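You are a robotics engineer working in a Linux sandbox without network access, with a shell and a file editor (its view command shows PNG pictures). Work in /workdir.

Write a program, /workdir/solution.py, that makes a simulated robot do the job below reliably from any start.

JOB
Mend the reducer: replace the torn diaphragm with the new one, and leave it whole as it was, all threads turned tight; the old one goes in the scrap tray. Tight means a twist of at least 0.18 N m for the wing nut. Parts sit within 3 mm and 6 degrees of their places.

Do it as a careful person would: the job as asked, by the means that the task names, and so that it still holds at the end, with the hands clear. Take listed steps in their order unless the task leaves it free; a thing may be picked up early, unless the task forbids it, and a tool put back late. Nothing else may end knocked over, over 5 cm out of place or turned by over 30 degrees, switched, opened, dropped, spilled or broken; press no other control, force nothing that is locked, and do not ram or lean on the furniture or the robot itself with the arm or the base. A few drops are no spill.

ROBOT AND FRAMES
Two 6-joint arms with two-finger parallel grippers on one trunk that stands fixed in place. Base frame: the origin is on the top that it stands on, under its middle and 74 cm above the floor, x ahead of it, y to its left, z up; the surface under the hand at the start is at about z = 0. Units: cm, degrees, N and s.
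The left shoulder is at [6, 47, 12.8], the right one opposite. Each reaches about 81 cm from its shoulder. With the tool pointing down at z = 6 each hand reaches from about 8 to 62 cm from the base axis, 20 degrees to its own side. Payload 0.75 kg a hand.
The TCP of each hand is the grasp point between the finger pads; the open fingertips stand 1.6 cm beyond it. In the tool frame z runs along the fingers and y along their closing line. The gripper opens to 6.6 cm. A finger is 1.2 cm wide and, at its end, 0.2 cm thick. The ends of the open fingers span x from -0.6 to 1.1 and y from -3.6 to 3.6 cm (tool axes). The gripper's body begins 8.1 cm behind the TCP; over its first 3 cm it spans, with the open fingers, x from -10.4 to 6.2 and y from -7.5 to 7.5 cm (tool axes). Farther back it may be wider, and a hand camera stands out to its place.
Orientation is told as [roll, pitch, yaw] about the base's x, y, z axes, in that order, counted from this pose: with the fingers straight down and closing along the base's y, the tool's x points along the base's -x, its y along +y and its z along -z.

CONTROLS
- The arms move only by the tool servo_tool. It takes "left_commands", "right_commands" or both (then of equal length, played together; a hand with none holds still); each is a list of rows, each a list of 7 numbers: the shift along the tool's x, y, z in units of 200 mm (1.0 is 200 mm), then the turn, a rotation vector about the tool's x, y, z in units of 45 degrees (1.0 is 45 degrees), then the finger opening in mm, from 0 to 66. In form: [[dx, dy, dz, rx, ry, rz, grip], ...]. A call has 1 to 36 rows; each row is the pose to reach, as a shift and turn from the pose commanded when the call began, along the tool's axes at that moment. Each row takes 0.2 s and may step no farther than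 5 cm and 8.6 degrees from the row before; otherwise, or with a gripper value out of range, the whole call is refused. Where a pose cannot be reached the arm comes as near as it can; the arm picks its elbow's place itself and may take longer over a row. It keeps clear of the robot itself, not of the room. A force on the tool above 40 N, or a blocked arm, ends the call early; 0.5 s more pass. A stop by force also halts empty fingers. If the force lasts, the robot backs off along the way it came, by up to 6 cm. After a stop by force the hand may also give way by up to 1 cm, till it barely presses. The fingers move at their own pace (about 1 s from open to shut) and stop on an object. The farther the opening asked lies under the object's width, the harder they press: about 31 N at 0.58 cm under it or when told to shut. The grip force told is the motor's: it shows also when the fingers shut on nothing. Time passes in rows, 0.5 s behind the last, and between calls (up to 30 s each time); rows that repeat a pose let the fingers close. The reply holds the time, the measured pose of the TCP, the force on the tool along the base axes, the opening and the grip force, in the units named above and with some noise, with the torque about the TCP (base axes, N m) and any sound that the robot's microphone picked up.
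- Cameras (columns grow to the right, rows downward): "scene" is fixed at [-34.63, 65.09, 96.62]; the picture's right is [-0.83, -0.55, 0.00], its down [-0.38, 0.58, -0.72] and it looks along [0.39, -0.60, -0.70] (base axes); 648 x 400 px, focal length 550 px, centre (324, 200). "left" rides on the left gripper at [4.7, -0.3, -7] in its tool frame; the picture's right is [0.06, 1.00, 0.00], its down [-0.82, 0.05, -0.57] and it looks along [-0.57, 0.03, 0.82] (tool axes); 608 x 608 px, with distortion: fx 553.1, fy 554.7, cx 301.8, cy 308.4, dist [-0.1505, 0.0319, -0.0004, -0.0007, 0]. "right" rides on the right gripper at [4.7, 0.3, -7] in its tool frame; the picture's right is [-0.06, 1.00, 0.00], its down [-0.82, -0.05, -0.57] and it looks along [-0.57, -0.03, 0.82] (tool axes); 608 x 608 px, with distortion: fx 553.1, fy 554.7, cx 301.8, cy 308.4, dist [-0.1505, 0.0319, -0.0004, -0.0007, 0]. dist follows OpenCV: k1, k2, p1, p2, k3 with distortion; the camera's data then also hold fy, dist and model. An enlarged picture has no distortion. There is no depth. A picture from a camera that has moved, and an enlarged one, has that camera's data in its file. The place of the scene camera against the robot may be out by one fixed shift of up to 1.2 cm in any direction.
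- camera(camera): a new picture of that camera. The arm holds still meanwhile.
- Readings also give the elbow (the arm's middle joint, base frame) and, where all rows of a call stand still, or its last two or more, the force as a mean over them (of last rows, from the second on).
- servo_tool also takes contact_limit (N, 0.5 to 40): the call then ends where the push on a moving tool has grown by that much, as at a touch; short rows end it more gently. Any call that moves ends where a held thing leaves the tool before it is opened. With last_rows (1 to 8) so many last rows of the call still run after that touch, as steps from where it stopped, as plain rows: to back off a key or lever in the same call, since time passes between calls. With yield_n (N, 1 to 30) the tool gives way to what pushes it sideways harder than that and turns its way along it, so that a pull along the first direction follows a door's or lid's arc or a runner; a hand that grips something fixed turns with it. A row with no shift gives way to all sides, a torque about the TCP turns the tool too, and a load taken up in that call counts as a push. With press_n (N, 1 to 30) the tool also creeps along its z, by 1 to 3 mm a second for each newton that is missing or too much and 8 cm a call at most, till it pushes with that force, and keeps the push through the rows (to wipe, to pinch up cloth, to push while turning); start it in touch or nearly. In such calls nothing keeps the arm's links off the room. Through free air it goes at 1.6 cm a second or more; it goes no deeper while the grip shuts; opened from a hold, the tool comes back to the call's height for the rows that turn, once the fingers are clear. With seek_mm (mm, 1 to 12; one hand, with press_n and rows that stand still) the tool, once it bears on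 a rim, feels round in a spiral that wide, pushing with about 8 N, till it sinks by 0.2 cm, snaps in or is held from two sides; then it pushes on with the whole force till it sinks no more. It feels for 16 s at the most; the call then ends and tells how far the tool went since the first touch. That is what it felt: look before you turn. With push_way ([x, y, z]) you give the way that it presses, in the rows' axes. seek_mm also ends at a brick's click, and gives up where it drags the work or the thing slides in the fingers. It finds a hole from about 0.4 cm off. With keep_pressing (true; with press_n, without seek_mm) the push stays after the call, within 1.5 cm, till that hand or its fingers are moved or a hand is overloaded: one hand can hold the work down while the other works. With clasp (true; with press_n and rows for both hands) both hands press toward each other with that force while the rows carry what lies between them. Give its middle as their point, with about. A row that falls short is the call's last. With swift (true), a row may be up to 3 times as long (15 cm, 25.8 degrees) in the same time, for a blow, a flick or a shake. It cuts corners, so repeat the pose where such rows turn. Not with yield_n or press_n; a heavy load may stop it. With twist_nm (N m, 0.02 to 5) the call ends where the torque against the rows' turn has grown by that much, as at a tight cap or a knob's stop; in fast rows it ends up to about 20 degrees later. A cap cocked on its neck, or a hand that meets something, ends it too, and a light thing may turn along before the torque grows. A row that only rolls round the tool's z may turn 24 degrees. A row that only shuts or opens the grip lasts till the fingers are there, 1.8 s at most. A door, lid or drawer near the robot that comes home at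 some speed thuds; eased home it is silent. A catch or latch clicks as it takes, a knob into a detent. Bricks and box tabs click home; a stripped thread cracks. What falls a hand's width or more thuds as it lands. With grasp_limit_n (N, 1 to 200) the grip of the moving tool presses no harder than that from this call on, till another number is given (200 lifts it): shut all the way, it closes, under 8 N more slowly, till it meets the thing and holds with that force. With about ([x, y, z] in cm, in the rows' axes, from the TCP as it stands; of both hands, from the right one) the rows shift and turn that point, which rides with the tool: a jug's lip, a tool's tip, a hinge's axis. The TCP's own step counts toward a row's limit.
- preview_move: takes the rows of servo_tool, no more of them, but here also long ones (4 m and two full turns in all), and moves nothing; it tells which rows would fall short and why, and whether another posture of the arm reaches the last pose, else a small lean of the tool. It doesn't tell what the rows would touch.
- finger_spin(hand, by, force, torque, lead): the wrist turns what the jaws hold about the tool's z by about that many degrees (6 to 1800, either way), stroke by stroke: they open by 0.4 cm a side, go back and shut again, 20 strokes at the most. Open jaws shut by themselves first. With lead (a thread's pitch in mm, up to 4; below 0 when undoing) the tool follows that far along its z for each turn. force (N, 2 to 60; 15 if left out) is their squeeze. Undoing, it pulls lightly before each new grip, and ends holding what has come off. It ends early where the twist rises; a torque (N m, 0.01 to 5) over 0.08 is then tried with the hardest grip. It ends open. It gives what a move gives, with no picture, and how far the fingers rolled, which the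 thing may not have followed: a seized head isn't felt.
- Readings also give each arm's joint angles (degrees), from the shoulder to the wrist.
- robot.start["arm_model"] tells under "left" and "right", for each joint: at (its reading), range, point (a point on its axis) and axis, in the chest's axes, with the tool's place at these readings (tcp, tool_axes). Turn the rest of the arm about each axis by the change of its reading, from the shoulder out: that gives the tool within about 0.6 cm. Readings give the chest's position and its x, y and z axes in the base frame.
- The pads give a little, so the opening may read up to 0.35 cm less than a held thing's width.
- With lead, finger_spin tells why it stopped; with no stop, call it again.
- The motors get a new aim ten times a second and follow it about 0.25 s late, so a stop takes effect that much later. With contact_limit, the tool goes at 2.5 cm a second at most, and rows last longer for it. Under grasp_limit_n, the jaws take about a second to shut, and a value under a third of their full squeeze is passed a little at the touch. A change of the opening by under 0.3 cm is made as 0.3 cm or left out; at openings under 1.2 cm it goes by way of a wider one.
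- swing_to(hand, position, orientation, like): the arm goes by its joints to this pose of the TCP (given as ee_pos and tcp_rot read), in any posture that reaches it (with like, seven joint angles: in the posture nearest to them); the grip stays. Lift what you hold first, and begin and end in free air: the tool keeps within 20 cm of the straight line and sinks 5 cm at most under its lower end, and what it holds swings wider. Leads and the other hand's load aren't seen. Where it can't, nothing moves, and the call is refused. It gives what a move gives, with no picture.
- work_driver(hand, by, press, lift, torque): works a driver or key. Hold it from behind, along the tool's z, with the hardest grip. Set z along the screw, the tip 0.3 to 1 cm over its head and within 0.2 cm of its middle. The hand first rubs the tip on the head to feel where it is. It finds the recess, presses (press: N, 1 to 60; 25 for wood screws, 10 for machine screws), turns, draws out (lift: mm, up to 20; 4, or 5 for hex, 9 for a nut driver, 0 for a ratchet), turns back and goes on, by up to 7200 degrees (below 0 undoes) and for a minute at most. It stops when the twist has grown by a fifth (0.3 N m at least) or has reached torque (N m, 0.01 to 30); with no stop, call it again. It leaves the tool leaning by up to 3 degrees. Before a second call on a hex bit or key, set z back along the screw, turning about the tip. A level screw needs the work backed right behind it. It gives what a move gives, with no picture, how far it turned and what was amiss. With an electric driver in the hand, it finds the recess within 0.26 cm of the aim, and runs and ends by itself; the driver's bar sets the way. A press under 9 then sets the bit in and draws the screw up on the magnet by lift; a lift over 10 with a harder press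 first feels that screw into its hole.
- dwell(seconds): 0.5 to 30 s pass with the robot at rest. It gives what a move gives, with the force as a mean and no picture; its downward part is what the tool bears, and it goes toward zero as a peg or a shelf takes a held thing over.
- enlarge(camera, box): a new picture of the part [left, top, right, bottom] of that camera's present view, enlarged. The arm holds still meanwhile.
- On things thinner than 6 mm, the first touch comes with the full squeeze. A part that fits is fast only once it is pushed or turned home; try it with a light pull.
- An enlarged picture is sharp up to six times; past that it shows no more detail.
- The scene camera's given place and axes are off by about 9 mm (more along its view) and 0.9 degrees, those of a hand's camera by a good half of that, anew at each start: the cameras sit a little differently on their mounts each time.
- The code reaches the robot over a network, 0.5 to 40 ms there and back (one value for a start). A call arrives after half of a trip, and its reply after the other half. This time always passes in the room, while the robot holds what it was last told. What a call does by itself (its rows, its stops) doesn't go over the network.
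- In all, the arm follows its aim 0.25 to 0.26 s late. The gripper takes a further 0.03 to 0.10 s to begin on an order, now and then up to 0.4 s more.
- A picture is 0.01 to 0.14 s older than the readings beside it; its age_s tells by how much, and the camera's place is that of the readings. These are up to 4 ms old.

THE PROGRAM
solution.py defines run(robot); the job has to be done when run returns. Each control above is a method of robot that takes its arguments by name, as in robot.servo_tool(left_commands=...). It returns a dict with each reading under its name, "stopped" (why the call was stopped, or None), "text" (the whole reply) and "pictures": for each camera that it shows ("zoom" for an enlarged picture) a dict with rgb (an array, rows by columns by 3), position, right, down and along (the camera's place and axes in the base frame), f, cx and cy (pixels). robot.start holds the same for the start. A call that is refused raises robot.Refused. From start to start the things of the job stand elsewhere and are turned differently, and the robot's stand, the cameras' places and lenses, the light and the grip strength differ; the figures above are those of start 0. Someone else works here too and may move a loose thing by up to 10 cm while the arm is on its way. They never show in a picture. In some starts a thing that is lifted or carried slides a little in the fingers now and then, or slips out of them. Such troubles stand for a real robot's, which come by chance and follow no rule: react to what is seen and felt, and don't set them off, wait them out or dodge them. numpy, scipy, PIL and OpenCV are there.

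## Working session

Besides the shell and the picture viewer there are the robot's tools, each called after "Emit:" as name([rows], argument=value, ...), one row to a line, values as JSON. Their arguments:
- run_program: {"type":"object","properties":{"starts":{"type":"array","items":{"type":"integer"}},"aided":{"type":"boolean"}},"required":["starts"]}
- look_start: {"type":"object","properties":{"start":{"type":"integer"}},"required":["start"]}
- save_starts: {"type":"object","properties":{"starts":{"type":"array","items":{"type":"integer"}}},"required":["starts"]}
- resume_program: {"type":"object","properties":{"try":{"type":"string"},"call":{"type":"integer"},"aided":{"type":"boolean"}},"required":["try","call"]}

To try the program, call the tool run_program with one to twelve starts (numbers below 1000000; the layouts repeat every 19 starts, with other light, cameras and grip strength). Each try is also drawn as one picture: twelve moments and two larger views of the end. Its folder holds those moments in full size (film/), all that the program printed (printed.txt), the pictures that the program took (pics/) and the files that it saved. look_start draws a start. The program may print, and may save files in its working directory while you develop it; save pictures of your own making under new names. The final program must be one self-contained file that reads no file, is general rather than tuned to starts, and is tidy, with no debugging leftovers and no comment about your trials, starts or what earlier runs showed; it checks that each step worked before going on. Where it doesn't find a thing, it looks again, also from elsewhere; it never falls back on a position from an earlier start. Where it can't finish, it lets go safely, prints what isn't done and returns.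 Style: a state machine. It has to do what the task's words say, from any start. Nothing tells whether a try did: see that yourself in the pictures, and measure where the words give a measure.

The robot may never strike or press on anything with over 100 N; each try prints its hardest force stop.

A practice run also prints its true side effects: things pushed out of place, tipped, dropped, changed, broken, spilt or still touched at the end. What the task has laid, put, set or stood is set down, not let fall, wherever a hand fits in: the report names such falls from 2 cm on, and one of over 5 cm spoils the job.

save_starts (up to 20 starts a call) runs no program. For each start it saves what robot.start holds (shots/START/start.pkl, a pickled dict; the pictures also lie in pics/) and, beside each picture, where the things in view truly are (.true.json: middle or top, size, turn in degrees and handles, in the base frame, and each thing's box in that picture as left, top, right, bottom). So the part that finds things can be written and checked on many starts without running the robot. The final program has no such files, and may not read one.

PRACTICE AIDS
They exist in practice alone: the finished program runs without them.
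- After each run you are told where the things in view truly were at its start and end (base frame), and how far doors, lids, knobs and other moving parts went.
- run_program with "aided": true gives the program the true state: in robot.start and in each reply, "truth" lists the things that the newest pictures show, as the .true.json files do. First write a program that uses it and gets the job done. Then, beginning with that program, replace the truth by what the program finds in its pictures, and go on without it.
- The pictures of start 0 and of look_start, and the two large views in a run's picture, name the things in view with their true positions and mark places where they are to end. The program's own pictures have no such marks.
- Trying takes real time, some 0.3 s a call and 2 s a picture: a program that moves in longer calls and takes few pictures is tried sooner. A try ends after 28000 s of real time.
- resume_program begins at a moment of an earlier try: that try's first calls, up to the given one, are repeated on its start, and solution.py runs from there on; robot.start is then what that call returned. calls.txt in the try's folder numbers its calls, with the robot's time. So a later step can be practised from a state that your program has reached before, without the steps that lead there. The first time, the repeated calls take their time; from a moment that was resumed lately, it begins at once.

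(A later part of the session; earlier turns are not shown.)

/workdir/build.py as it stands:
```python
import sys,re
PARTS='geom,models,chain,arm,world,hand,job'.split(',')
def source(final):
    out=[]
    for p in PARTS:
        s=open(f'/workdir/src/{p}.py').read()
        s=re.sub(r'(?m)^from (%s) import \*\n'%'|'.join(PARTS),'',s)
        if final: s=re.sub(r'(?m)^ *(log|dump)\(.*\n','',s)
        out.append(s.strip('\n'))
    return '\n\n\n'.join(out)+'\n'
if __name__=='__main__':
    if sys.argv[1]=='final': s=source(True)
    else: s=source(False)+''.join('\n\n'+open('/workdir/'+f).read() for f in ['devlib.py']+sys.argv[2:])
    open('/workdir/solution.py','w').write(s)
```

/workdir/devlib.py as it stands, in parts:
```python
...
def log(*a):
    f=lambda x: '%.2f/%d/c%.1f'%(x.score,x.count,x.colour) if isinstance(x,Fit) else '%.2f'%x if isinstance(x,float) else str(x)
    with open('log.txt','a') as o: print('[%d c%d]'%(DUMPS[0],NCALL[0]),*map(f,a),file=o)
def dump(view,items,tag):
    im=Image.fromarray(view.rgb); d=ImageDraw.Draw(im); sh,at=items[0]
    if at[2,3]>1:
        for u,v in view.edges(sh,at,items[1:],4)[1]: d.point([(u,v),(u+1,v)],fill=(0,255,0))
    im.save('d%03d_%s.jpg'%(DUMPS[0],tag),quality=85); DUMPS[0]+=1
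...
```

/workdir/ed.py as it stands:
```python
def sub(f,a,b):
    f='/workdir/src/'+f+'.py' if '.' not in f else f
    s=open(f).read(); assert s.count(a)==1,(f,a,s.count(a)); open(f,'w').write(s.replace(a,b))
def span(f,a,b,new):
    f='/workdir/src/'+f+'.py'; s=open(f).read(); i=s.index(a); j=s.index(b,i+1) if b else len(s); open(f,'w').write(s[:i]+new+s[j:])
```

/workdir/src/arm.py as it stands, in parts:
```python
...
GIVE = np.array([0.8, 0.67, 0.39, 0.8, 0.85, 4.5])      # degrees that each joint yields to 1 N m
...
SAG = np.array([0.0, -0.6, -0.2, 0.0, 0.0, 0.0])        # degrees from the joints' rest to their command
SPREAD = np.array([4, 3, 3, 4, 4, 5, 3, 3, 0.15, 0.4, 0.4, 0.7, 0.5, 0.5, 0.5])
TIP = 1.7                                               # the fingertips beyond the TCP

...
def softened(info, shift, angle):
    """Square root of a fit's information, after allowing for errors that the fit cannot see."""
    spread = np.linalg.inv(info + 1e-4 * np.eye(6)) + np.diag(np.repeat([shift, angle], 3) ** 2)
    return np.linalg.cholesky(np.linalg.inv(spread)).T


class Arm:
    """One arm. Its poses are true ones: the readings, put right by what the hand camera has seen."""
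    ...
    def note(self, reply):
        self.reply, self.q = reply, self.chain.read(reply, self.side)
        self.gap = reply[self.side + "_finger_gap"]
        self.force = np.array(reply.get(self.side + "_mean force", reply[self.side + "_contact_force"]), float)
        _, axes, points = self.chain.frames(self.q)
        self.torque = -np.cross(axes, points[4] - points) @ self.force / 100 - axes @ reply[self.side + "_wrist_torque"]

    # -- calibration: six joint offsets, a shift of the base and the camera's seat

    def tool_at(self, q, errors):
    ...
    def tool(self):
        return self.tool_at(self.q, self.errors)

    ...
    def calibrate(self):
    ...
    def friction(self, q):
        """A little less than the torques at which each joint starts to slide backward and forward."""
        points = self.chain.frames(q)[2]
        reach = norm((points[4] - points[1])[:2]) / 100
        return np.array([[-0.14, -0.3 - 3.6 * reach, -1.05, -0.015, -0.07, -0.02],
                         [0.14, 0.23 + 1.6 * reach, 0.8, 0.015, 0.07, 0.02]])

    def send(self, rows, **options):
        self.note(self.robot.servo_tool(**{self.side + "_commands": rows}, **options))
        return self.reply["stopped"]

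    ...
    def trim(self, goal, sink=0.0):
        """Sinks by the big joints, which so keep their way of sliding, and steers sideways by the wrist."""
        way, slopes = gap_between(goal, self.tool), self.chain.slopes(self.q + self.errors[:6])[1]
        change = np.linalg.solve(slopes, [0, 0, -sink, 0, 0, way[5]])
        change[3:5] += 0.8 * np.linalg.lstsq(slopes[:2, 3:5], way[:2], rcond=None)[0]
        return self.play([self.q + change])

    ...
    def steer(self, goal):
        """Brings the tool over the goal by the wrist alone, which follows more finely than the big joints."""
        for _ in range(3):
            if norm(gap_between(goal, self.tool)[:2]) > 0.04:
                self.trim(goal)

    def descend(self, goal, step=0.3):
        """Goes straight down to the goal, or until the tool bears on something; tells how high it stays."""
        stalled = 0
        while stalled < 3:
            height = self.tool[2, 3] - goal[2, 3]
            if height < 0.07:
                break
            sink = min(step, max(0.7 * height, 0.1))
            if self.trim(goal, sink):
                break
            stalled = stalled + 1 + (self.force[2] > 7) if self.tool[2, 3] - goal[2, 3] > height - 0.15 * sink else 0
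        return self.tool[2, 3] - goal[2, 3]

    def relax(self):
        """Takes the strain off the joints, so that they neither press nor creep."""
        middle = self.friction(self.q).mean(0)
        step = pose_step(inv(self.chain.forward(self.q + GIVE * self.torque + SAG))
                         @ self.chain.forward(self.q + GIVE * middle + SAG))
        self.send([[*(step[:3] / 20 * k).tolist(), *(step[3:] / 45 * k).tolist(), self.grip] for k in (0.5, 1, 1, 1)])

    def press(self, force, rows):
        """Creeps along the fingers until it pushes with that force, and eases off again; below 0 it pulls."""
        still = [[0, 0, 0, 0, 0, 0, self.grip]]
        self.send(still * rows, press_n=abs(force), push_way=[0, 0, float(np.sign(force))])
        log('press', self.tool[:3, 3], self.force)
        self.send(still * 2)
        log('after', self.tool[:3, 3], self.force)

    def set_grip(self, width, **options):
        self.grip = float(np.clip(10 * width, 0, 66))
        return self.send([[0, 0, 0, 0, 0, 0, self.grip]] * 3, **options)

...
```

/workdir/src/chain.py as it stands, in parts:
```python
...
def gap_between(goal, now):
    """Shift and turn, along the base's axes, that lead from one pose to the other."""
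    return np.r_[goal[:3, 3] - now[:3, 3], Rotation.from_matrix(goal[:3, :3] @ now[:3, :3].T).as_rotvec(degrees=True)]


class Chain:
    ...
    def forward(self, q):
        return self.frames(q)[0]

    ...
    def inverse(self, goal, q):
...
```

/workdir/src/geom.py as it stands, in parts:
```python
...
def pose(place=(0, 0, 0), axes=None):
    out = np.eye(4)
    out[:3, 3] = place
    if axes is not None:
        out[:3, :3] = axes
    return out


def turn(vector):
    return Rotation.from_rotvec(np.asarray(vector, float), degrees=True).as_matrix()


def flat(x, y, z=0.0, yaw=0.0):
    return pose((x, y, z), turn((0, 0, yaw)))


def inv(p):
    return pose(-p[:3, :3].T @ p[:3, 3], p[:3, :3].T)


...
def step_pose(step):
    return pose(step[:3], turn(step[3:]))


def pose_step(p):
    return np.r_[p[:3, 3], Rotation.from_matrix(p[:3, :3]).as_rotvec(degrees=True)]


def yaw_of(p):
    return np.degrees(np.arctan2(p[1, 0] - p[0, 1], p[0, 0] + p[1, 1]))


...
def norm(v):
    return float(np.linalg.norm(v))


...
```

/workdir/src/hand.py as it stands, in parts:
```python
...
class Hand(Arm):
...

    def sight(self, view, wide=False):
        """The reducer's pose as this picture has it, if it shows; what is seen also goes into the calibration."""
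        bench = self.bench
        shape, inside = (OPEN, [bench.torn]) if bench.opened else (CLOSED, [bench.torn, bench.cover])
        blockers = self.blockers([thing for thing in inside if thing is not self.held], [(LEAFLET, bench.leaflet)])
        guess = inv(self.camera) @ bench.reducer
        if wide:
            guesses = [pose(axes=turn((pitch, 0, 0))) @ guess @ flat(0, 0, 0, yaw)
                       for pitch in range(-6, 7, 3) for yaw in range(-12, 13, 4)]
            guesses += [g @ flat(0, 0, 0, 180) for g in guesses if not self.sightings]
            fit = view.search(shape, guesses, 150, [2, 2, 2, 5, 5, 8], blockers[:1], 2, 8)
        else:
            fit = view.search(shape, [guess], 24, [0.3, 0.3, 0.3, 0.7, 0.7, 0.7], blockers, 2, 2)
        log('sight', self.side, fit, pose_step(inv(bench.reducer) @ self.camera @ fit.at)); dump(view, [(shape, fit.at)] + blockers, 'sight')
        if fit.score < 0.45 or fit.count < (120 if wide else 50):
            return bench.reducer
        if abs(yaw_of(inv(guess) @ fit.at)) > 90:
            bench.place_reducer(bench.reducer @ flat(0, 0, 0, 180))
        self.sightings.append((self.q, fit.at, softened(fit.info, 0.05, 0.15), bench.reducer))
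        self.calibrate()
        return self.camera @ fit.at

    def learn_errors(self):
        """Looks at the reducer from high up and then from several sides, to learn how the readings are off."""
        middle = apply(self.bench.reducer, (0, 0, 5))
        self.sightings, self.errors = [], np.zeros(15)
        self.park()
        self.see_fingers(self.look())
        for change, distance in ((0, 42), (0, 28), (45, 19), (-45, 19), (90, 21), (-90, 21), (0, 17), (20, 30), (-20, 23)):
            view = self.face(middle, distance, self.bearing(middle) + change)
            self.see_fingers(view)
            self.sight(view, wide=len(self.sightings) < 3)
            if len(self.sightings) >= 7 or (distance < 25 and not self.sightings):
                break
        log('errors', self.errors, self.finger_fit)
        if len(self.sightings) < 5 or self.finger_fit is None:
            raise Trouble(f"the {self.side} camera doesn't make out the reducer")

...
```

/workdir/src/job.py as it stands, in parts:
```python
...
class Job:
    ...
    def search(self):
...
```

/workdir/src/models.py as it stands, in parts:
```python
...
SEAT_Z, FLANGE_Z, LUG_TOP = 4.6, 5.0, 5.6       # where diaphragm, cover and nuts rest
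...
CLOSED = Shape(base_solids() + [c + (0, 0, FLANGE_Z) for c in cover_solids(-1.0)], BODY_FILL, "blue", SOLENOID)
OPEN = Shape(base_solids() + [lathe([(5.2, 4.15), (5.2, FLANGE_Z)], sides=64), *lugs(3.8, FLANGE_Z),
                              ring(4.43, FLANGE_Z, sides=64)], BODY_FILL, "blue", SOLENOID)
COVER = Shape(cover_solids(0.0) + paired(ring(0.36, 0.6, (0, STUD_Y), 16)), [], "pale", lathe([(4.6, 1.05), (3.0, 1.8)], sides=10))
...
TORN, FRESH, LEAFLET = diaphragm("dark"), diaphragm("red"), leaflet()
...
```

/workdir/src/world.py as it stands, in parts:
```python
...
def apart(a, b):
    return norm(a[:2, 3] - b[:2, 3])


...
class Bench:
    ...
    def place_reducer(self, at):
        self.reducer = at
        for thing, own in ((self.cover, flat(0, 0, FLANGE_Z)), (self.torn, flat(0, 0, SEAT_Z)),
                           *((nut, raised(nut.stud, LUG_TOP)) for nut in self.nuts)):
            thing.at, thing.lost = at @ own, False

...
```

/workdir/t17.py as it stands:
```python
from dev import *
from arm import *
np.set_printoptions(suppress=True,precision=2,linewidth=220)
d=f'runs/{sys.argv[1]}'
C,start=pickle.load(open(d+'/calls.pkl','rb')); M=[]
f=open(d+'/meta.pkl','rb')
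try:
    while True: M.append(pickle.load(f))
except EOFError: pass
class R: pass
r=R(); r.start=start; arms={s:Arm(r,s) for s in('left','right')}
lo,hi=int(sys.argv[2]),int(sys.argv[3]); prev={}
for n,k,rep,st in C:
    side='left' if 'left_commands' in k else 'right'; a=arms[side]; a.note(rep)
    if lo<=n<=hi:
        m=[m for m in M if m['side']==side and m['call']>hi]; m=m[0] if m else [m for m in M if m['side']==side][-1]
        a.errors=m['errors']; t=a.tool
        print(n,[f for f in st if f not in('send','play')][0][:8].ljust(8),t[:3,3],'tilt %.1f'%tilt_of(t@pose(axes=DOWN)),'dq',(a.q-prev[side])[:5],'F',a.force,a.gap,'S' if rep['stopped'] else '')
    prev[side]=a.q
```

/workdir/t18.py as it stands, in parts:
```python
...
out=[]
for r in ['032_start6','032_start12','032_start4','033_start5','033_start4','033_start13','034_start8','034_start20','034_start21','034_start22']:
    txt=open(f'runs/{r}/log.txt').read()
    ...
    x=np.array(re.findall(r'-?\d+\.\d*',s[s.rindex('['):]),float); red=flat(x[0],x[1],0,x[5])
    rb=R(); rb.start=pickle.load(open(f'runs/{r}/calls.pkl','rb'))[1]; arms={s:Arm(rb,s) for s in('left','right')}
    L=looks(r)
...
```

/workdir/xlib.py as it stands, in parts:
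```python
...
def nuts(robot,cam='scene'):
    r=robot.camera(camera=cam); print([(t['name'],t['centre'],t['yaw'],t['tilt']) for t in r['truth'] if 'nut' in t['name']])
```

```bash
cd /workdir && python3 t17.py 034_start21 607 626;python3 t17.py 034_start21 562 576; python3 t17.py 034_start21 445 452; python3 t17.py 034_start21 379 385
```

```text
607 trim     [18.24 -0.84  9.12] tilt 5.7 dq [-0.02 -0.06  0.09  0.09 -0.1 ] F [ 2.  -5.1  8.3] 1.29 
608 move     [18.21 -1.24 11.33] tilt 5.8 dq [ 0.02 -1.48 -2.    0.4   1.88] F [ 0.5 -2.4 -5.2] 1.29 
609 move     [18.3  -0.73 10.88] tilt 6.4 dq [ 0.17  0.38  0.32 -1.03  0.94] F [ 1.1 -0.5  1.8] 1.29 
611 move     [18.24 -0.84 10.4 ] tilt 8.0 dq [ 0.77  1.08 -0.65 -1.58  0.66] F [-2.1 10.1 -1. ] 1.29 
612 trim     [18.23 -0.74  9.99] tilt 8.1 dq [ 0.04  0.07  0.71 -0.16 -0.68] F [ 0.  -1.   2.7] 1.29 
613 trim     [18.22 -0.81  9.69] tilt 8.1 dq [ 0.03  0.34  0.05 -0.02 -0.33] F [-0.4  0.9  3. ] 1.29 
614 trim     [18.22 -0.86  9.39] tilt 8.1 dq [ 0.    0.19  0.28  0.   -0.55] F [ 0.5 -0.6  2.8] 1.29 
615 trim     [18.24 -0.81  9.31] tilt 8.2 dq [ 0.01  0.03  0.14 -0.11 -0.06] F [ 1.1 -0.7  2.9] 1.29 
616 trim     [18.2  -0.8   9.04] tilt 8.2 dq [ 0.07  0.07  0.44 -0.1  -0.57] F [ 0.7 -4.  12.3] 1.29 
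617 trim     [18.37 -1.42  9.78] tilt 8.4 dq [ 0.01 -0.11 -1.3  -0.11  0.01] F [ 0.5 -1.4 -4.2] 1.29 
618 trim     [18.32 -1.12  9.79] tilt 8.4 dq [-0.01  0.01 -0.04 -0.    0.93] F [-1.4  4.5  0.2] 1.29 
619 trim     [18.27 -0.87  9.8 ] tilt 8.4 dq [-0.01  0.01 -0.02  0.03  0.76] F [-0.1 -2.  -3.7] 1.29 
620 trim     [18.25 -0.8   9.46] tilt 8.4 dq [ 0.    0.01  0.65 -0.01 -0.71] F [ 0.8 -1.7  3.6] 1.29 
621 trim     [18.24 -0.82  9.3 ] tilt 8.4 dq [ 0.01 -0.    0.31 -0.   -0.5 ] F [-0.3 -1.4  3.7] 1.29 
622 trim     [18.25 -0.85  9.09] tilt 8.4 dq [ 0.03  0.21  0.08 -0.09 -0.22] F [1.5 0.1 7.4] 1.29 
623 trim     [18.37 -1.02  9.12] tilt 8.4 dq [-0.1  -0.1   0.11 -0.03 -0.71] F [ 0.3 -8.   5.3] 1.29 
624 trim     [18.36 -1.03  9.11] tilt 8.4 dq [-0.   -0.01  0.02  0.04 -0.07] F [ 0.5 -0.2  0.2] 1.29 
625 trim     [18.35 -1.02  9.1 ] tilt 8.3 dq [-0.02 -0.23  0.39  0.06 -0.48] F [ 0.8 -4.   8.5] 1.29 
626 move     [18.35 -1.36 11.33] tilt 8.6 dq [ 0.08 -1.79 -1.52  0.09  1.41] F [ 0.7 -1.3 -4.9] 1.29 
563 move     [18.45 -0.67 10.48] tilt 0.1 dq [-0.03  0.01  0.22 -0.01 -0.6 ] F [ 0.4 -2.6  3.3] 1.29 
564 trim     [18.47 -0.54 10.1 ] tilt 0.1 dq [-0.03  0.02  0.74 -0.11 -0.67] F [-1.7  7.2 -1.8] 1.29 
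565 trim     [18.49 -0.59  9.86] tilt 0.1 dq [ 0.01  0.1   0.31 -0.04 -0.6 ] F [-0.3 -0.9  3.5] 1.29 
566 trim     [18.52 -0.67  9.41] tilt 0.4 dq [-0.03  0.2   0.58  0.04 -1.1 ] F [ 0.3 -2.5  2.4] 1.29 
567 trim     [18.53 -0.69  9.36] tilt 0.5 dq [-0.01  0.    0.1   0.01 -0.2 ] F [-1.1  0.8  2.9] 1.29 
568 trim     [18.53 -0.71  9.27] tilt 0.7 dq [ 0.01  0.01  0.17  0.01 -0.31] F [ 0.4 -1.5  3.6] 1.29 
569 trim     [18.57 -0.63  9.05] tilt 0.7 dq [-0.08 -0.02  0.46  0.01 -0.49] F [ 3.3 -5.1 12.6] 1.29 
570 trim     [18.83 -0.73  9.16] tilt 1.1 dq [-0.35  0.02 -0.25  0.22 -0.15] F [ 0.3 -3.4 -3.3] 1.29 
571 trim     [18.66 -0.74  9.06] tilt 1.3 dq [-0.06 -0.01  0.22  0.66 -0.18] F [ 1.2 -3.7 12. ] 1.29 
572 trim     [18.66 -0.9   9.24] tilt 1.8 dq [-0.11 -0.02 -0.31  0.41  0.02] F [-0.7 -1.4 -3.3] 1.29 
573 trim     [18.53 -0.87  9.12] tilt 2.0 dq [ 0.04 -0.08  0.38  0.26 -0.34] F [ 2.4 -3.7  8. ] 1.29 
574 trim     [18.52 -0.87  9.13] tilt 2.0 dq [ 0.01 -0.01 -0.    0.    0.01] F [ 0.7 -3.4  0.1] 1.29 
575 trim     [18.53 -0.87  9.12] tilt 2.0 dq [-0.01  0.    0.01 -0.01 -0.01] F [ 2.1 -3.7  8.1] 1.29 
576 move     [18.6  -1.17 11.13] tilt 3.4 dq [ 0.01 -1.56 -1.46  0.07  1.36] F [ 0.2 -0.7 -5.4] 1.29 
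445 trim     [18.33 12.62  8.85] tilt 0.5 dq [ 0.    0.36  0.42  0.   -0.58] F [ 0.  -1.   3.3] 1.29 
446 press    [18.32 12.6   8.31] tilt 0.4 dq [ 0.01  0.44  0.58  0.03 -1.13] F [ 0.46 -0.39  7.48] 1.29 
447 press    [18.32 12.6   8.32] tilt 0.4 dq [-0.   -0.02  0.01  0.   -0.03] F [ 0.15 -0.62 14.45] 1.29 
449 relax    [18.35 12.52  8.82] tilt 0.4 dq [-0.01 -0.71 -0.17  0.05  0.22] F [ -0.62   2.35 -10.36] 1.29 
450 set_grip [18.44 12.17  9.37] tilt 1.6 dq [-0.01 -0.57 -0.44  0.22 -0.18] F [ 0.22 -0.69 -4.67] 2.88 
451 move     [18.28 12.65 11.56] tilt 0.5 dq [ 0.04 -1.38 -2.88 -0.26  6.28] F [ 0.6 -2.4 -5.3] 2.88 
452 move     [18.32 12.65 10.57] tilt 0.2 dq [ 0.07  0.59  1.33 -0.21 -2.22] F [1.9 0.1 4.1] 2.19 
379 trim     [18.33  5.95  7.35] tilt 0.6 dq [ 0.01  0.06  0.24  0.33 -0.1 ] F [ 0.4 -1.4  4.7] 1.14 
380 press    [18.33  5.93  7.31] tilt 0.6 dq [ 0.01  0.02  0.05  0.01 -0.15] F [-0.65  0.54  6.82] 1.14 
381 press    [18.33  5.93  7.31] tilt 0.6 dq [0. 0. 0. 0. 0.] F [-1.13  0.59  7.64] 1.14 
383 relax    [18.33  5.8   7.48] tilt 0.7 dq [ 0.04 -0.06 -0.28  0.05  0.14] F [ 0.44 -0.76 -5.81] 1.14 
384 set_grip [18.32  5.76  7.62] tilt 0.8 dq [ 0.02 -0.18 -0.01  0.01 -0.02] F [ 1.42 -2.83 -4.54] 2.76 
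385 move     [18.33  5.83 10.52] tilt 0.6 dq [-0.03 -1.94 -3.2  -0.06  5.63] F [ 0.2 -0.7 -5.9] 2.76 
```

```bash
cd /workdir && cat > t19.py <<'E'
from dev import *
from arm import *
np.set_printoptions(suppress=True,precision=2,linewidth=220)
d=f'runs/{sys.argv[1]}'
C,start=pickle.load(open(d+'/calls.pkl','rb'))
class R: pass
r=R(); r.start=start; arms={s:Arm(r,s) for s in('left','right')}
lo,hi=int(sys.argv[2]),int(sys.argv[3]); prev={}
for n,k,rep,st in C:
    side='left' if 'left_commands' in k else 'right'; a=arms[side]; a.note(rep)
    if lo<=n<=hi:
        q0,t0=prev[side]; row=np.array(k[side+'_commands'][-1][:6])*np.repeat([20,45],3)
        c0=q0+GIVE*t0+SAG; c1=a.chain.inverse(a.chain.forward(c0)@step_pose(row),c0)
        print(n,[f for f in st if f not in('send','play')][0][:6].ljust(6),len(k[side+'_commands']),'cmd',(c1-c0)[[1,2,4]],'dq',(a.q-q0)[[1,2,4]],'tq',a.torque[[1,2,4]],'unexpl',(a.q+GIVE*a.torque+SAG-c1)[[1,2,4]],'F',a.force,rep[side+'_contact_force'])
    prev[side]=a.q,a.torque
E
python3 t19.py 034_start21 443 452; python3 t19.py 034_start21 614 618;  python3 t19.py 034_start21 568 573; python3 t19.py 034_start21 379 385
```

```text
443 trim   2 cmd [ 0.  -0.  -0.3] dq [ 0.04  0.01 -0.28] tq [ 0.94  0.05 -0.27] unexpl [ 0.05  0.04 -0.02] F [-0.3  2.5  2.4] [-0.3, 2.5, 2.4]
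444 trim   2 cmd [-0.    0.    0.09] dq [ 0.01 -0.01 -0.  ] tq [ 0.67 -0.11 -0.27] unexpl [-0.17 -0.07 -0.09] F [-0.5  2.2  1.7] [-0.5, 2.2, 1.7]
445 trim   2 cmd [ 0.53  0.63 -0.47] dq [ 0.36  0.42 -0.58] tq [ 0.74  0.76 -0.25] unexpl [-0.12  0.13 -0.09] F [ 0.  -1.   3.3] [0.0, -1.0, 3.3]
446 press  14 cmd [0. 0. 0.] dq [ 0.44  0.58 -1.13] tq [ 2.16  1.74 -0.32] unexpl [ 1.4   0.96 -1.19] F [ 0.46 -0.39  7.48] [0.8, -1.4, 14.6]
447 press  2 cmd [0. 0. 0.] dq [-0.02  0.01 -0.03] tq [ 4.57  3.63 -0.29] unexpl [ 1.6   0.75 -0.01] F [ 0.15 -0.62 14.45] [0.5, -0.4, 14.1]
449 relax  4 cmd [-3.32 -1.46  0.24] dq [-0.71 -0.17  0.22] tq [-3.05 -2.99  0.11] unexpl [-2.5  -1.28  0.31] F [ -0.62   2.35 -10.36] [-0.9, 4.3, -8.8]
450 set_gr 3 cmd [0. 0. 0.] dq [-0.57 -0.44 -0.18] tq [-1.95 -1.41 -0.24] unexpl [ 0.16  0.17 -0.48] F [ 0.22 -0.69 -4.67] [-0.5, -1.7, -3.1]
451 move   5 cmd [-1.26 -3.08  6.89] dq [-1.38 -2.88  6.28] tq [-2.01 -0.94  0.26] unexpl [-0.16  0.38 -0.18] F [ 0.6 -2.4 -5.3] [0.6, -2.4, -5.3]
452 move   2 cmd [ 2.37  2.33 -3.06] dq [ 0.59  1.33 -2.22] tq [ 1.02  0.95 -0.26] unexpl [ 0.25 -0.26  0.39] F [1.9 0.1 4.1] [1.9, 0.1, 4.1]
614 trim   2 cmd [ 0.17  0.32 -0.62] dq [ 0.19  0.28 -0.55] tq [ 0.91  0.57 -0.29] unexpl [-0.27 -0.04  0.01] F [ 0.5 -0.6  2.8] [0.5, -0.6, 2.8]
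615 trim   2 cmd [ 0.08  0.12 -0.03] dq [ 0.03  0.14 -0.06] tq [ 0.94  0.64 -0.27] unexpl [-0.03  0.04 -0.01] F [ 1.1 -0.7  2.9] [1.1, -0.7, 2.9]
616 trim   2 cmd [ 0.06  0.09 -0.29] dq [ 0.07  0.44 -0.57] tq [ 4.71  3.46 -0.42] unexpl [ 2.53  1.44 -0.41] F [ 0.7 -4.  12.3] [0.7, -4.0, 12.3]
617 trim   2 cmd [-2.49 -1.78  0.13] dq [-0.11 -1.3   0.01] tq [-2.18 -1.06  0.04] unexpl [-2.23 -1.29  0.27] F [ 0.5 -1.4 -4.2] [0.5, -1.4, -4.2]
618 trim   2 cmd [ 2.13 -0.01  1.43] dq [ 0.01 -0.04  0.93] tq [ 1.15 -0.05  0.28] unexpl [ 0.11  0.37 -0.3 ] F [-1.4  4.5  0.2] [-1.4, 4.5, 0.2]
568 trim   2 cmd [-0.   -0.    0.13] dq [ 0.01  0.17 -0.31] tq [ 1.18  0.93 -0.24] unexpl [-0.04  0.35 -0.4 ] F [ 0.4 -1.5  3.6] [0.4, -1.5, 3.6]
569 trim   2 cmd [ 0.18  0.49 -0.49] dq [-0.02  0.46 -0.49] tq [ 4.56  3.78 -0.35] unexpl [ 2.07  1.08 -0.09] F [ 3.3 -5.1 12.6] [3.3, -5.1, 12.6]
570 trim   2 cmd [-2.27 -0.92 -0.27] dq [ 0.02 -0.25 -0.15] tq [-2.35 -0.94 -0.28] unexpl [-2.34 -1.16  0.18] F [ 0.3 -3.4 -3.3] [0.3, -3.4, -3.3]
571 trim   2 cmd [ 2.4   1.   -0.05] dq [-0.01  0.22 -0.18] tq [ 4.75  3.58 -0.2 ] unexpl [ 2.34  0.98 -0.06] F [ 1.2 -3.7 12. ] [1.2, -3.7, 12.0]
572 trim   2 cmd [-2.4  -0.82 -0.22] dq [-0.02 -0.31  0.02] tq [-1.76 -0.9  -0.04] unexpl [-1.98 -1.23  0.37] F [-0.7 -1.4 -3.3] [-0.7, -1.4, -3.3]
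573 trim   2 cmd [2.01 0.98 0.15] dq [-0.08  0.38 -0.34] tq [3.04 2.68 0.01] unexpl [ 1.12  0.8  -0.44] F [ 2.4 -3.7  8. ] [2.4, -3.7, 8.0]
379 trim   2 cmd [0.08 0.09 0.14] dq [ 0.06  0.24 -0.1 ] tq [ 1.4   1.18 -0.28] unexpl [ 0.22  0.34 -0.25] F [ 0.4 -1.4  4.7] [0.4, -1.4, 4.7]
380 press  12 cmd [0. 0. 0.] dq [ 0.02  0.05 -0.15] tq [ 2.81  1.7  -0.04] unexpl [0.96 0.26 0.05] F [-0.65  0.54  6.82] [-0.9, 0.5, 7.4]
381 press  2 cmd [0. 0. 0.] dq [0. 0. 0.] tq [ 3.18  1.9  -0.04] unexpl [0.25 0.08 0.  ] F [-1.13  0.59  7.64] [-1.0, 0.3, 7.7]
383 relax  4 cmd [-2.42 -0.79  0.03] dq [-0.06 -0.28  0.14] tq [-2.22 -1.21  0.25] unexpl [-1.25 -0.71  0.35] F [ 0.44 -0.76 -5.81] [1.6, -0.6, -6.7]
384 set_gr 3 cmd [0. 0. 0.] dq [-0.18 -0.01 -0.02] tq [-2.21 -0.74  0.08] unexpl [-0.17  0.17 -0.16] F [ 1.42 -2.83 -4.54] [1.4, -3.4, -4.7]
385 move   5 cmd [-2.03 -3.35  5.96] dq [-1.94 -3.2   5.63] tq [-2.24 -1.31  0.28] unexpl [ 0.07 -0.08 -0.17] F [ 0.2 -0.7 -5.9] [0.2, -0.7, -5.9]
```

```bash
cd /workdir && cat > t20.py <<'E'
from dev import *
from arm import *
np.set_printoptions(suppress=True,precision=2,linewidth=220)
class R: pass
for run in ['032_start6','032_start12','033_start5','033_start4','033_start13','034_start8','034_start20','034_start21','034_start22']:
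    C,start=pickle.load(open(f'runs/{run}/calls.pkl','rb'))
    r=R(); r.start=start; arms={s:Arm(r,s) for s in('left','right')}; prev={}; D={s:[] for s in arms}
    for n,k,rep,st in C:
        side='left' if 'left_commands' in k else 'right'; a=arms[side]; a.note(rep)
        if side in prev and not rep['stopped'] and ('move' in st or 'trim' in st) and a.force[2]<6 and a.tool[2,3]<25:
            q0,t0=prev[side]; row=np.array(k[side+'_commands'][-1][:6])*np.repeat([20,45],3)
            c0=q0+GIVE*t0+SAG; c1=a.chain.inverse(a.chain.forward(c0)@step_pose(row),c0)
            D[side].append((a.q-q0,a.torque,a.friction(a.q),c1-c0,t0))
        prev[side]=a.q,a.torque
    for s in arms:
        dq,t,fr,cmd,t0=map(np.array,zip(*D[s])); o=[]
        for j in range(5):
            m=(abs(dq[:,j])>0.25)&(abs(dq[:,j])<4)
            lo=m&(dq[:,j]<0); hi=m&(dq[:,j]>0)
            x=(t-t0)[m,j]; y=(cmd-dq)[m,j]
            o.append('%5.2f %4.2f (%4.1f %3.1f) g%4.2f'%(np.median(t[lo,j]),np.median(t[hi,j]),np.median(t[lo,j]/fr[lo,0,j]),np.median(t[hi,j]/fr[hi,1,j]),x@y/(x@x)) if lo.sum()>1 and hi.sum()>1 else ' '*27)
        print(run[1:].ljust(10),s[0],' | '.join(o))
E
python3 t20.py
```

```text
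32_start6  l -0.17 0.11 ( 1.2 0.8) g0.26 | -1.70 0.75 ( 1.1 1.0) g0.56 | -1.49 1.02 ( 1.4 1.3) g0.32 | -0.03 0.05 ( 2.3 3.2) g0.01 | -0.27 0.26 ( 3.8 3.7) g0.59
32_start6  r -0.34 0.12 ( 2.4 0.9) g0.38 | -2.86 0.82 ( 1.2 1.2) g0.58 | -1.02 0.51 ( 1.0 0.6) g0.32 | -0.02 0.05 ( 1.5 3.0) g-0.10 | -0.28 0.27 ( 4.0 3.9) g1.02
32_start12 l -0.18 0.17 ( 1.3 1.2) g0.25 | -1.59 0.74 ( 1.0 1.0) g0.60 | -1.43 1.06 ( 1.4 1.3) g0.38 | -0.04 0.02 ( 2.6 1.4) g0.56 | -0.19 0.19 ( 2.7 2.7) g0.56
32_start12 r -0.00 0.38 ( 0.0 2.7) g0.18 |                             |  0.21 0.49 (-0.2 0.6) g0.28 | -0.05 0.06 ( 3.6 4.1) g-2.12 | -0.23 -0.18 ( 3.3 -2.6) g-0.03
33_start5  l -0.33 0.16 ( 2.4 1.1) g0.12 | -2.27 1.20 ( 1.2 1.3) g0.60 | -1.42 0.87 ( 1.4 1.1) g0.40 | -0.04 0.06 ( 2.4 4.3) g0.30 | -0.21 0.19 ( 3.0 2.7) g1.06
33_start5  r  0.00 0.27 (-0.0 1.9) g-0.13 | -1.93 0.99 ( 1.2 1.3) g0.50 | -1.25 0.93 ( 1.2 1.2) g0.30 | -0.04 0.05 ( 2.4 3.4) g-0.89 | -0.25 0.21 ( 3.6 3.1) g0.19
33_start4  l -0.11 0.11 ( 0.8 0.8) g0.01 | -1.91 0.83 ( 1.1 1.0) g0.59 | -1.44 1.08 ( 1.4 1.3) g0.38 | -0.05 0.04 ( 3.1 3.0) g-0.06 | -0.22 0.21 ( 3.2 3.0) g0.95
33_start4  r                             | -2.69 0.84 ( 1.2 1.2) g0.60 | -0.50 0.79 ( 0.5 1.0) g0.30 | -0.07 0.05 ( 4.8 3.3) g-0.81 | -0.21 -0.19 ( 3.0 -2.7) g0.39
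33_start13 l -0.16 0.07 ( 1.2 0.5) g0.04 | -1.60 0.70 ( 1.1 1.0) g0.52 | -1.36 0.90 ( 1.3 1.1) g0.28 | -0.06 0.05 ( 3.9 3.6) g-0.35 | -0.25 0.24 ( 3.5 3.5) g0.82
33_start13 r -0.16 0.12 ( 1.1 0.9) g0.28 |                             | -1.15 0.80 ( 1.1 1.0) g0.60 | -0.04 0.03 ( 2.4 2.1) g-1.69 | -0.29 0.19 ( 4.2 2.7) g1.19
34_start8  l -0.23 0.24 ( 1.6 1.7) g0.31 | -2.22 0.93 ( 1.2 1.1) g0.56 | -1.45 0.87 ( 1.4 1.1) g0.37 | -0.04 0.05 ( 2.5 3.5) g-0.22 | -0.24 0.25 ( 3.5 3.6) g0.59
34_start8  r -0.22 0.18 ( 1.6 1.3) g0.31 | -2.16 1.14 ( 1.3 1.3) g0.44 | -1.28 0.91 ( 1.2 1.1) g0.26 | -0.07 0.04 ( 4.3 2.5) g-0.40 | -0.20 0.19 ( 2.8 2.6) g0.73
34_start20 l -0.17 0.19 ( 1.2 1.4) g0.15 | -1.80 0.78 ( 1.1 1.1) g0.53 | -1.33 0.94 ( 1.3 1.2) g0.35 | -0.03 0.04 ( 2.0 2.8) g-1.76 | -0.25 0.23 ( 3.5 3.3) g0.70
34_start20 r -0.07 0.16 ( 0.5 1.2) g0.28 | -2.11 1.08 ( 1.1 1.2) g0.47 | -1.25 0.96 ( 1.2 1.2) g0.32 | -0.04 0.05 ( 2.4 3.3) g-0.18 | -0.25 0.23 ( 3.5 3.3) g0.48
34_start21 l -0.22 0.18 ( 1.6 1.3) g0.42 | -2.10 0.96 ( 1.2 1.3) g0.47 | -1.10 0.76 ( 1.0 0.9) g0.27 | -0.06 0.06 ( 4.2 3.9) g-0.21 | -0.26 0.25 ( 3.7 3.6) g0.70
34_start21 r -0.20 -0.00 ( 1.5 -0.0) g0.25 | -2.15 0.83 ( 1.0 1.4) g0.61 |                             |  0.01 0.05 (-0.6 3.6) g-1.59 |                            
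34_start22 l -0.26 0.21 ( 1.8 1.5) g0.11 | -1.82 0.91 ( 1.1 1.2) g0.46 | -1.20 0.82 ( 1.1 1.0) g0.29 | -0.04 0.06 ( 2.5 4.0) g0.38 | -0.21 0.22 ( 3.0 3.1) g0.57
34_start22 r -0.22 0.02 ( 1.6 0.1) g0.11 | -2.23 1.11 ( 1.2 1.3) g0.36 | -1.01 0.83 ( 1.0 1.0) g0.31 | -0.04 0.05 ( 2.4 3.0) g-0.35 | -0.25 0.23 ( 3.5 3.3) g0.40
```

```bash
cd /workdir && python3 - <<'E'
from ed import *
sub('arm','''        self.torque = -np.cross(axes, points[4] - points) @ self.force / 100 - axes @ reply[self.side + "_wrist_torque"]
''','''        torque = -np.cross(axes, points[4] - points) @ self.force / 100 - axes @ reply[self.side + "_wrist_torque"]
        low, high = 1.3 * self.friction(self.q)
        self.torque = np.clip(torque, low - 0.15, high + 0.15)      # what goes beyond the friction is a contact
''')
span('arm','    def descend(self','    def relax(self','''    def descend(self, goal, step=0.3):
        """Goes straight down to the goal, or until the tool bears on something; tells how high it stays."""
        stalled = 0
        while stalled < 3 and self.force[2] < TOUCH:
            height = self.tool[2, 3] - goal[2, 3]
            sink = min(step, max(0.7 * height, 0.1))
            if height < 0.07 or self.trim(goal, sink):
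                break
            log('sink', height - (self.tool[2, 3] - goal[2, 3]), sink, self.force[2])
            stalled = stalled + 1 if self.tool[2, 3] - goal[2, 3] > height - 0.15 * sink else 0
        return self.tool[2, 3] - goal[2, 3]

''')
sub('arm','''TIP = 1.7 ''','''TOUCH = 7.5                                             # N of upward push that friction alone doesn't give
TIP = 1.7 ''')
span('arm','    def press(self','    def set_grip','''    def press(self, force, rows):
        """Creeps along the fingers until it pushes with that force; below 0 it pulls."""
        self.send([[0, 0, 0, 0, 0, 0, self.grip]] * rows, press_n=abs(force), push_way=[0, 0, float(np.sign(force))])

''')
sub('arm','''            if norm(gap_between(goal, self.tool)[:2]) > 0.04:
''','''            if norm(gap_between(goal, self.tool)[:2]) > 0.04 and self.force[2] < TOUCH:
''')
span('hand','    def sight(self','    def learn_errors','''    def sight(self, view, wide=False):
        """The reducer's pose as this picture has it, if it shows; what is seen also goes into the calibration."""
        bench, flange = self.bench, flat(0, 0, FLANGE_Z)
        parts = [bench.torn] if bench.opened else [bench.torn, bench.cover]
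        blockers = self.blockers([thing for thing in parts if thing is not self.held], [(LEAFLET, bench.leaflet)])
        guess, shape = inv(self.camera) @ bench.reducer, CLOSED if bench.nuts[0].stage == "fast" else OPEN
        if wide:
            guesses = [pose(axes=turn((pitch, 0, 0))) @ guess @ flat(0, 0, 0, yaw)
                       for pitch in range(-6, 7, 3) for yaw in range(-12, 13, 4)]
            guesses += [g @ flat(0, 0, 0, 180) for g in guesses if not self.sightings]
            fit = view.search(shape, guesses, 150, [2, 2, 2, 5, 5, 8], blockers[:1], 2, 8)
        elif shape is CLOSED or bench.opened:
            fit = view.search(shape, [guess], 24, [0.3, 0.3, 0.3, 0.7, 0.7, 0.7], blockers, 2, 2)
        else:       # a loosened cover gives the height and the tilt, but it has play on the studs
            cover = view.search(COVER, [guess @ flange], 24, [0.3, 0.3, 0.1, 0.25, 0.25, 1], blockers, 2, 2)
            lid = cover.at if cover.score > 0.38 else guess @ flange
            blockers.append((COVER, lid))
            fit = view.search(OPEN, [lid @ inv(flange)], 10, [0.15, 0.15, 0.03, 0.1, 0.1, 0.7], blockers, 2, 2)
        log('sight', self.side, fit, pose_step(inv(bench.reducer) @ self.camera @ fit.at)); dump(view, [(shape, fit.at)] + blockers, 'sight')
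        if fit.score < (0.45 if wide else 0.4) or fit.count < (120 if wide else 50):
            return bench.reducer
        if abs(yaw_of(inv(guess) @ fit.at)) > 90:
            bench.place_reducer(bench.reducer @ flat(0, 0, 0, 180))
        elif not wide and apart(self.camera @ fit.at, bench.reducer) > 0.5 and len(self.sightings) >= 7:
            return bench.reducer
        self.sightings.append((self.q, fit.at, softened(fit.info, 0.05, 0.15), bench.reducer))
        self.calibrate()
        return self.camera @ fit.at

''')
E
python3 build.py dev && python3 -c "import solution"
```

```text
(no output)
```

Emit:
run_program(starts=[21,23,25,26,27,28], aided=true)

```text
start 21: the program ran to its end; ended at 1138 s after 644 calls; force stops 0; side effects: none; picture: runs/035_start21/film.png
truly, at the start (base frame, cm): new diaphragm middle [11.2, 28.2, 1.1], turned -34.0 degrees; reducer cover middle [19.5, 9.0, 7.1], turned -90.0 degrees; wing nut middle [19.5, 15.6, 6.5], turned -90.0 degrees; wing nut middle [19.5, 2.4, 6.5], turned -90.0 degrees; scrap top [19.5, -22.0, 0.4], turned -90.0 degrees; leaflet middle [51.9, 8.1, 13.3], turned -95.0 degrees; scrap tray middle [19.5, -22.0, 1.4], turned -90.0 degrees
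truly, at the end (base frame, cm): reducer cover middle [19.5, 9.1, 7.1], turned -90.0 degrees; wing nut middle [19.5, 15.6, 6.5], turned 137.0 degrees; wing nut middle [19.5, 2.4, 6.5], turned -90.0 degrees; torn diaphragm middle [19.6, -22.0, 1.5], turned -124.0 degrees; scrap top [19.5, -22.0, 0.4], turned -90.0 degrees; scrap tray middle [19.5, -22.0, 1.4], turned -90.0 degrees; white spirit bottle middle [57.0, 68.0, 12.2], turned -100.0 degrees
The reducer is mended.

start 23: the program ran to its end; ended at 1118 s after 645 calls; force stops 0; side effects: none; picture: runs/035_start23/film.png
truly, at the start (base frame, cm): new diaphragm middle [11.9, 25.6, 1.1], turned -103.0 degrees; reducer cover middle [29.5, 9.0, 7.1], turned -90.0 degrees; wing nut middle [29.5, 15.6, 6.5], turned -90.0 degrees; wing nut middle [29.5, 2.4, 6.5], turned -90.0 degrees; scrap top [29.5, -22.0, 0.4], turned -90.0 degrees; leaflet middle [51.6, 3.4, 13.3], turned -99.0 degrees; scrap tray middle [29.5, -22.0, 1.4], turned -90.0 degrees
truly, at the end (base frame, cm): reducer cover middle [29.4, 8.9, 7.1], turned -90.0 degrees; wing nut middle [29.5, 15.6, 6.5], turned -164.0 degrees; wing nut middle [29.5, 2.4, 6.5], turned 127.0 degrees; torn diaphragm middle [29.6, -21.9, 1.5], turned -109.0 degrees; scrap top [29.5, -22.0, 0.4], turned -90.0 degrees; scrap tray middle [29.5, -22.0, 1.4], turned -90.0 degrees
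The reducer is mended.

start 25: the program ran to its end; ended at 862 s after 418 calls; force stops 0; side effects: none; picture: runs/035_start25/film.png
truly, at the start (base frame, cm): new diaphragm middle [15.1, 29.3, 1.1], turned -70.0 degrees; reducer cover middle [14.5, 9.0, 7.1], turned -90.0 degrees; wing nut middle [14.5, 15.6, 6.5], turned -90.0 degrees; wing nut middle [14.5, 2.4, 6.5], turned -90.0 degrees; scrap top [14.5, -22.0, 0.4], turned -90.0 degrees; leaflet middle [35.1, 20.7, 13.3], turned -90.0 degrees; scrap tray middle [14.5, -22.0, 1.4], turned -90.0 degrees
truly, at the end (base frame, cm): new diaphragm middle [15.1, 29.3, 1.1], turned -70.0 degrees; reducer cover middle [14.6, 9.1, 7.1], turned -90.0 degrees; wing nut middle [2.9, 19.1, 0.9], turned -99.0 degrees; wing nut middle [2.9, 27.2, 0.9], turned 81.0 degrees; scrap top [14.5, -22.0, 0.4], turned -90.0 degrees; leaflet middle [35.1, 20.7, 13.3], turned -90.0 degrees; white spirit bottle middle [52.0, 68.0, 12.2], turned -100.0 degrees; scrap tray middle [14.5, -22.0, 1.4], turned -90.0 degrees
Trouble in the step 'lift off the cover': the cover slipped out of the fingers
Trouble in the step 'find the loose things': the cover isn't found anywhere
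Trouble in the step 'find the loose things': the cover isn't found anywhere
Trouble in the step 'find the loose things': the cover isn't found anywhere
Trouble in the step 'find the loose things': the cover isn't found anywhere
Trouble in the step 'find the loose things': the cover isn't found anywhere
Trouble in the step 'find the loose things': the cover isn't found anywhere
Not done: lift off the cover; put the torn diaphragm in the scrap tray; seat the new diaphragm; put the cover back; put the wing nuts on their studs; run the wing nuts down; turn the wing nuts tight

start 26: the program ran to its end; ended at 1195 s after 645 calls; force stops 0; side effects: none; picture: runs/035_start26/film.png
truly, at the start (base frame, cm): new diaphragm middle [15.2, 23.0, 1.1], turned 162.0 degrees; reducer cover middle [14.5, 4.0, 7.1], turned -90.0 degrees; wing nut middle [14.5, 10.6, 6.5], turned -90.0 degrees; wing nut middle [14.5, -2.6, 6.5], turned -90.0 degrees; scrap top [14.5, -27.0, 0.4], turned -90.0 degrees; leaflet middle [46.3, 9.2, 13.3], turned -96.0 degrees; scrap tray middle [14.5, -27.0, 1.4], turned -90.0 degrees
truly, at the end (base frame, cm): reducer cover middle [14.5, 4.1, 7.1], turned -91.0 degrees; wing nut middle [14.5, 10.6, 6.5], turned -7.0 degrees; wing nut middle [14.5, -2.6, 6.5], turned -121.0 degrees; torn diaphragm middle [14.4, -26.9, 1.5], turned -133.0 degrees; scrap top [14.5, -27.0, 0.4], turned -90.0 degrees; white spirit bottle middle [52.0, 63.0, 12.2], turned -100.0 degrees; scrap tray middle [14.5, -27.0, 1.4], turned -90.0 degrees
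The reducer is mended.

start 27: the program ran to its end; ended at 1191 s after 677 calls; force stops 0; side effects: none; picture: runs/035_start27/film.png
truly, at the start (base frame, cm): new diaphragm middle [25.6, 22.1, 1.1], turned 0.0 degrees; reducer cover middle [19.5, -1.0, 7.1], turned -90.0 degrees; wing nut middle [19.5, 5.6, 6.5], turned -90.0 degrees; wing nut middle [19.5, -7.6, 6.5], turned -90.0 degrees; scrap top [19.5, -32.0, 0.4], turned -90.0 degrees; leaflet middle [45.0, -0.7, 13.3], turned -92.0 degrees; scrap tray middle [19.5, -32.0, 1.4], turned -90.0 degrees
truly, at the end (base frame, cm): reducer cover middle [19.4, -0.9, 7.1], turned -90.0 degrees; wing nut middle [19.5, 5.6, 6.5], turned -24.0 degrees; wing nut middle [19.5, -7.6, 6.5], turned -105.0 degrees; torn diaphragm middle [19.5, -31.8, 1.5], turned -142.0 degrees; scrap top [19.5, -32.0, 0.4], turned -90.0 degrees; scrap tray middle [19.5, -32.0, 1.4], turned -90.0 degrees
Trouble in the step 'lift off the cover': the cover slipped out of the fingers
Trouble in the step 'put the cover back': the cover is no longer where it was
The reducer is mended.

start 28: the program ran to its end; ended at 1192 s after 671 calls; force stops 0; side effects: none; picture: runs/035_start28/film.png
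truly, at the start (base frame, cm): new diaphragm middle [7.3, 22.7, 1.1], turned 133.0 degrees; reducer cover middle [19.5, 4.0, 7.1], turned -90.0 degrees; wing nut middle [19.5, 10.6, 6.5], turned -90.0 degrees; wing nut middle [19.5, -2.6, 6.5], turned -90.0 degrees; scrap top [19.5, -27.0, 0.4], turned -90.0 degrees; leaflet middle [38.3, -5.7, 13.3], turned -91.0 degrees; scrap tray middle [19.5, -27.0, 1.4], turned -90.0 degrees
truly, at the end (base frame, cm): reducer cover middle [19.4, 4.0, 7.1], turned -90.0 degrees; wing nut middle [19.5, 10.6, 6.5], turned -60.0 degrees; wing nut middle [19.5, -2.6, 6.5], turned -21.0 degrees; torn diaphragm middle [19.6, -27.0, 1.5], turned -139.0 degrees; scrap top [19.5, -27.0, 0.4], turned -90.0 degrees; scrap tray middle [19.5, -27.0, 1.4], turned -90.0 degrees
The reducer is mended.
```

```bash
cd /workdir; for r in 035_start25 035_start27 032_start4; do echo == $r; grep -B7 -A6 "slipped" runs/$r/log.txt | grep -v sink | cut -c1-200; done; grep -l "left the tool" runs/*/log.txt
```

```text
== 035_start25
[30 c257]    truth reducer cover [ 14.5   9.   10.  -90.    0. ]
[30 c257] hold cover 0.67/509/c0.8 [ 0.02  0.01 -4.38  0.08 -0.51 -0.01] 3.15
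[31 c258] STOPPED stopped in row 4 (left hand): the held thing left the tool; the commanded pose is now the measured one
[31 c258] TROUBLE the cover slipped out of the fingers
[31 c258] ===== RECOVER
[31 c258] ===== SEARCH
[31 c260] spot cover 0.49/22/c0.5 [ 16.96  10.38   0.    -0.    -0.   166.27]
[32 c262] spot cover 0.57/41/c0.7 [17.91  6.66  0.    0.   -0.01 -3.36]
[33 c264] spot cover 0.45/52/c0.5 [ 17.38   6.95   0.     0.    -0.   163.79]
[34 c266] spot cover 0.61/28/c1.0 [ 14.51  12.55  -0.    -0.01  -0.   167.18]
== 035_start27
[33 c279]    truth reducer cover [ 19.5  -1.1  10.6 -90.    1. ]
[33 c279] hold cover 0.67/486/c0.8 [-0.05  0.02 -4.33 -0.31  0.33  0.17] 3.16
[34 c282] STOPPED stopped in row 4 (left hand): the held thing left the tool; the commanded pose is now the measured one
[34 c282] TROUBLE the cover slipped out of the fingers
[34 c282] ===== RECOVER
[34 c285] ===== SEARCH
[34 c287]    truth reducer cover [  1.1  19.8   2.1 171.    0. ]
[34 c287]    truth torn diaphragm [ 19.5  -1.    5.7 -90.    0. ]
[34 c287] spot cover 0.72/466/c1.0 [ -0.55  18.44   0.05  -0.4   -0.18 -99.  ]
[35 c287] ===== LIFT_COVER
== 032_start4
[56 c480]    truth torn diaphragm [ 29.5   9.    5.7 -90.    0. ]
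[56 c480] spot scrap tray 0.80/650/c1.0 [ 30.09 -20.71   0.18  -0.24   0.11   0.97]
[57 c482] spot torn diaphragm 0.75/413/c1.0 [29.23 10.36  4.61  0.16 -0.03  1.04]
[58 c484] spot torn diaphragm 0.56/459/c0.9 [29.25 10.3   4.63  0.25 -0.06  0.48]
[59 c494]    truth torn diaphragm [ 29.5   9.1   9.2 -90.    0. ]
[59 c494] hold torn diaphragm 0.61/530/c0.9 [  0.01   0.02  -2.5   -6.78  10.35 -67.05] 1.15
[60 c495] STOPPED stopped in row 8 (right hand): the held thing left the tool; the commanded pose is now the measured one
[60 c495] TROUBLE the torn diaphragm slipped out of the fingers
[60 c495] ===== RECOVER
[60 c498] ===== SEARCH
[60 c500]    truth torn diaphragm [ 29.3  -3.9   1.1 -90.    0. ]
[60 c500] spot torn diaphragm 0.76/384/c1.0 [29.5  -2.62  0.03  0.09 -0.06 -9.85]
[61 c500] ===== SCRAP_TORN
[61 c502] spot scrap tray 0.70/685/c1.0 [ 30.02 -20.71   0.2    0.01  -0.01   0.84]
runs/031_start12/log.txt
runs/031_start6/log.txt
runs/032_start12/log.txt
runs/032_start4/log.txt
runs/032_start6/log.txt
runs/034_start8/log.txt
runs/035_start25/log.txt
runs/035_start27/log.txt
```

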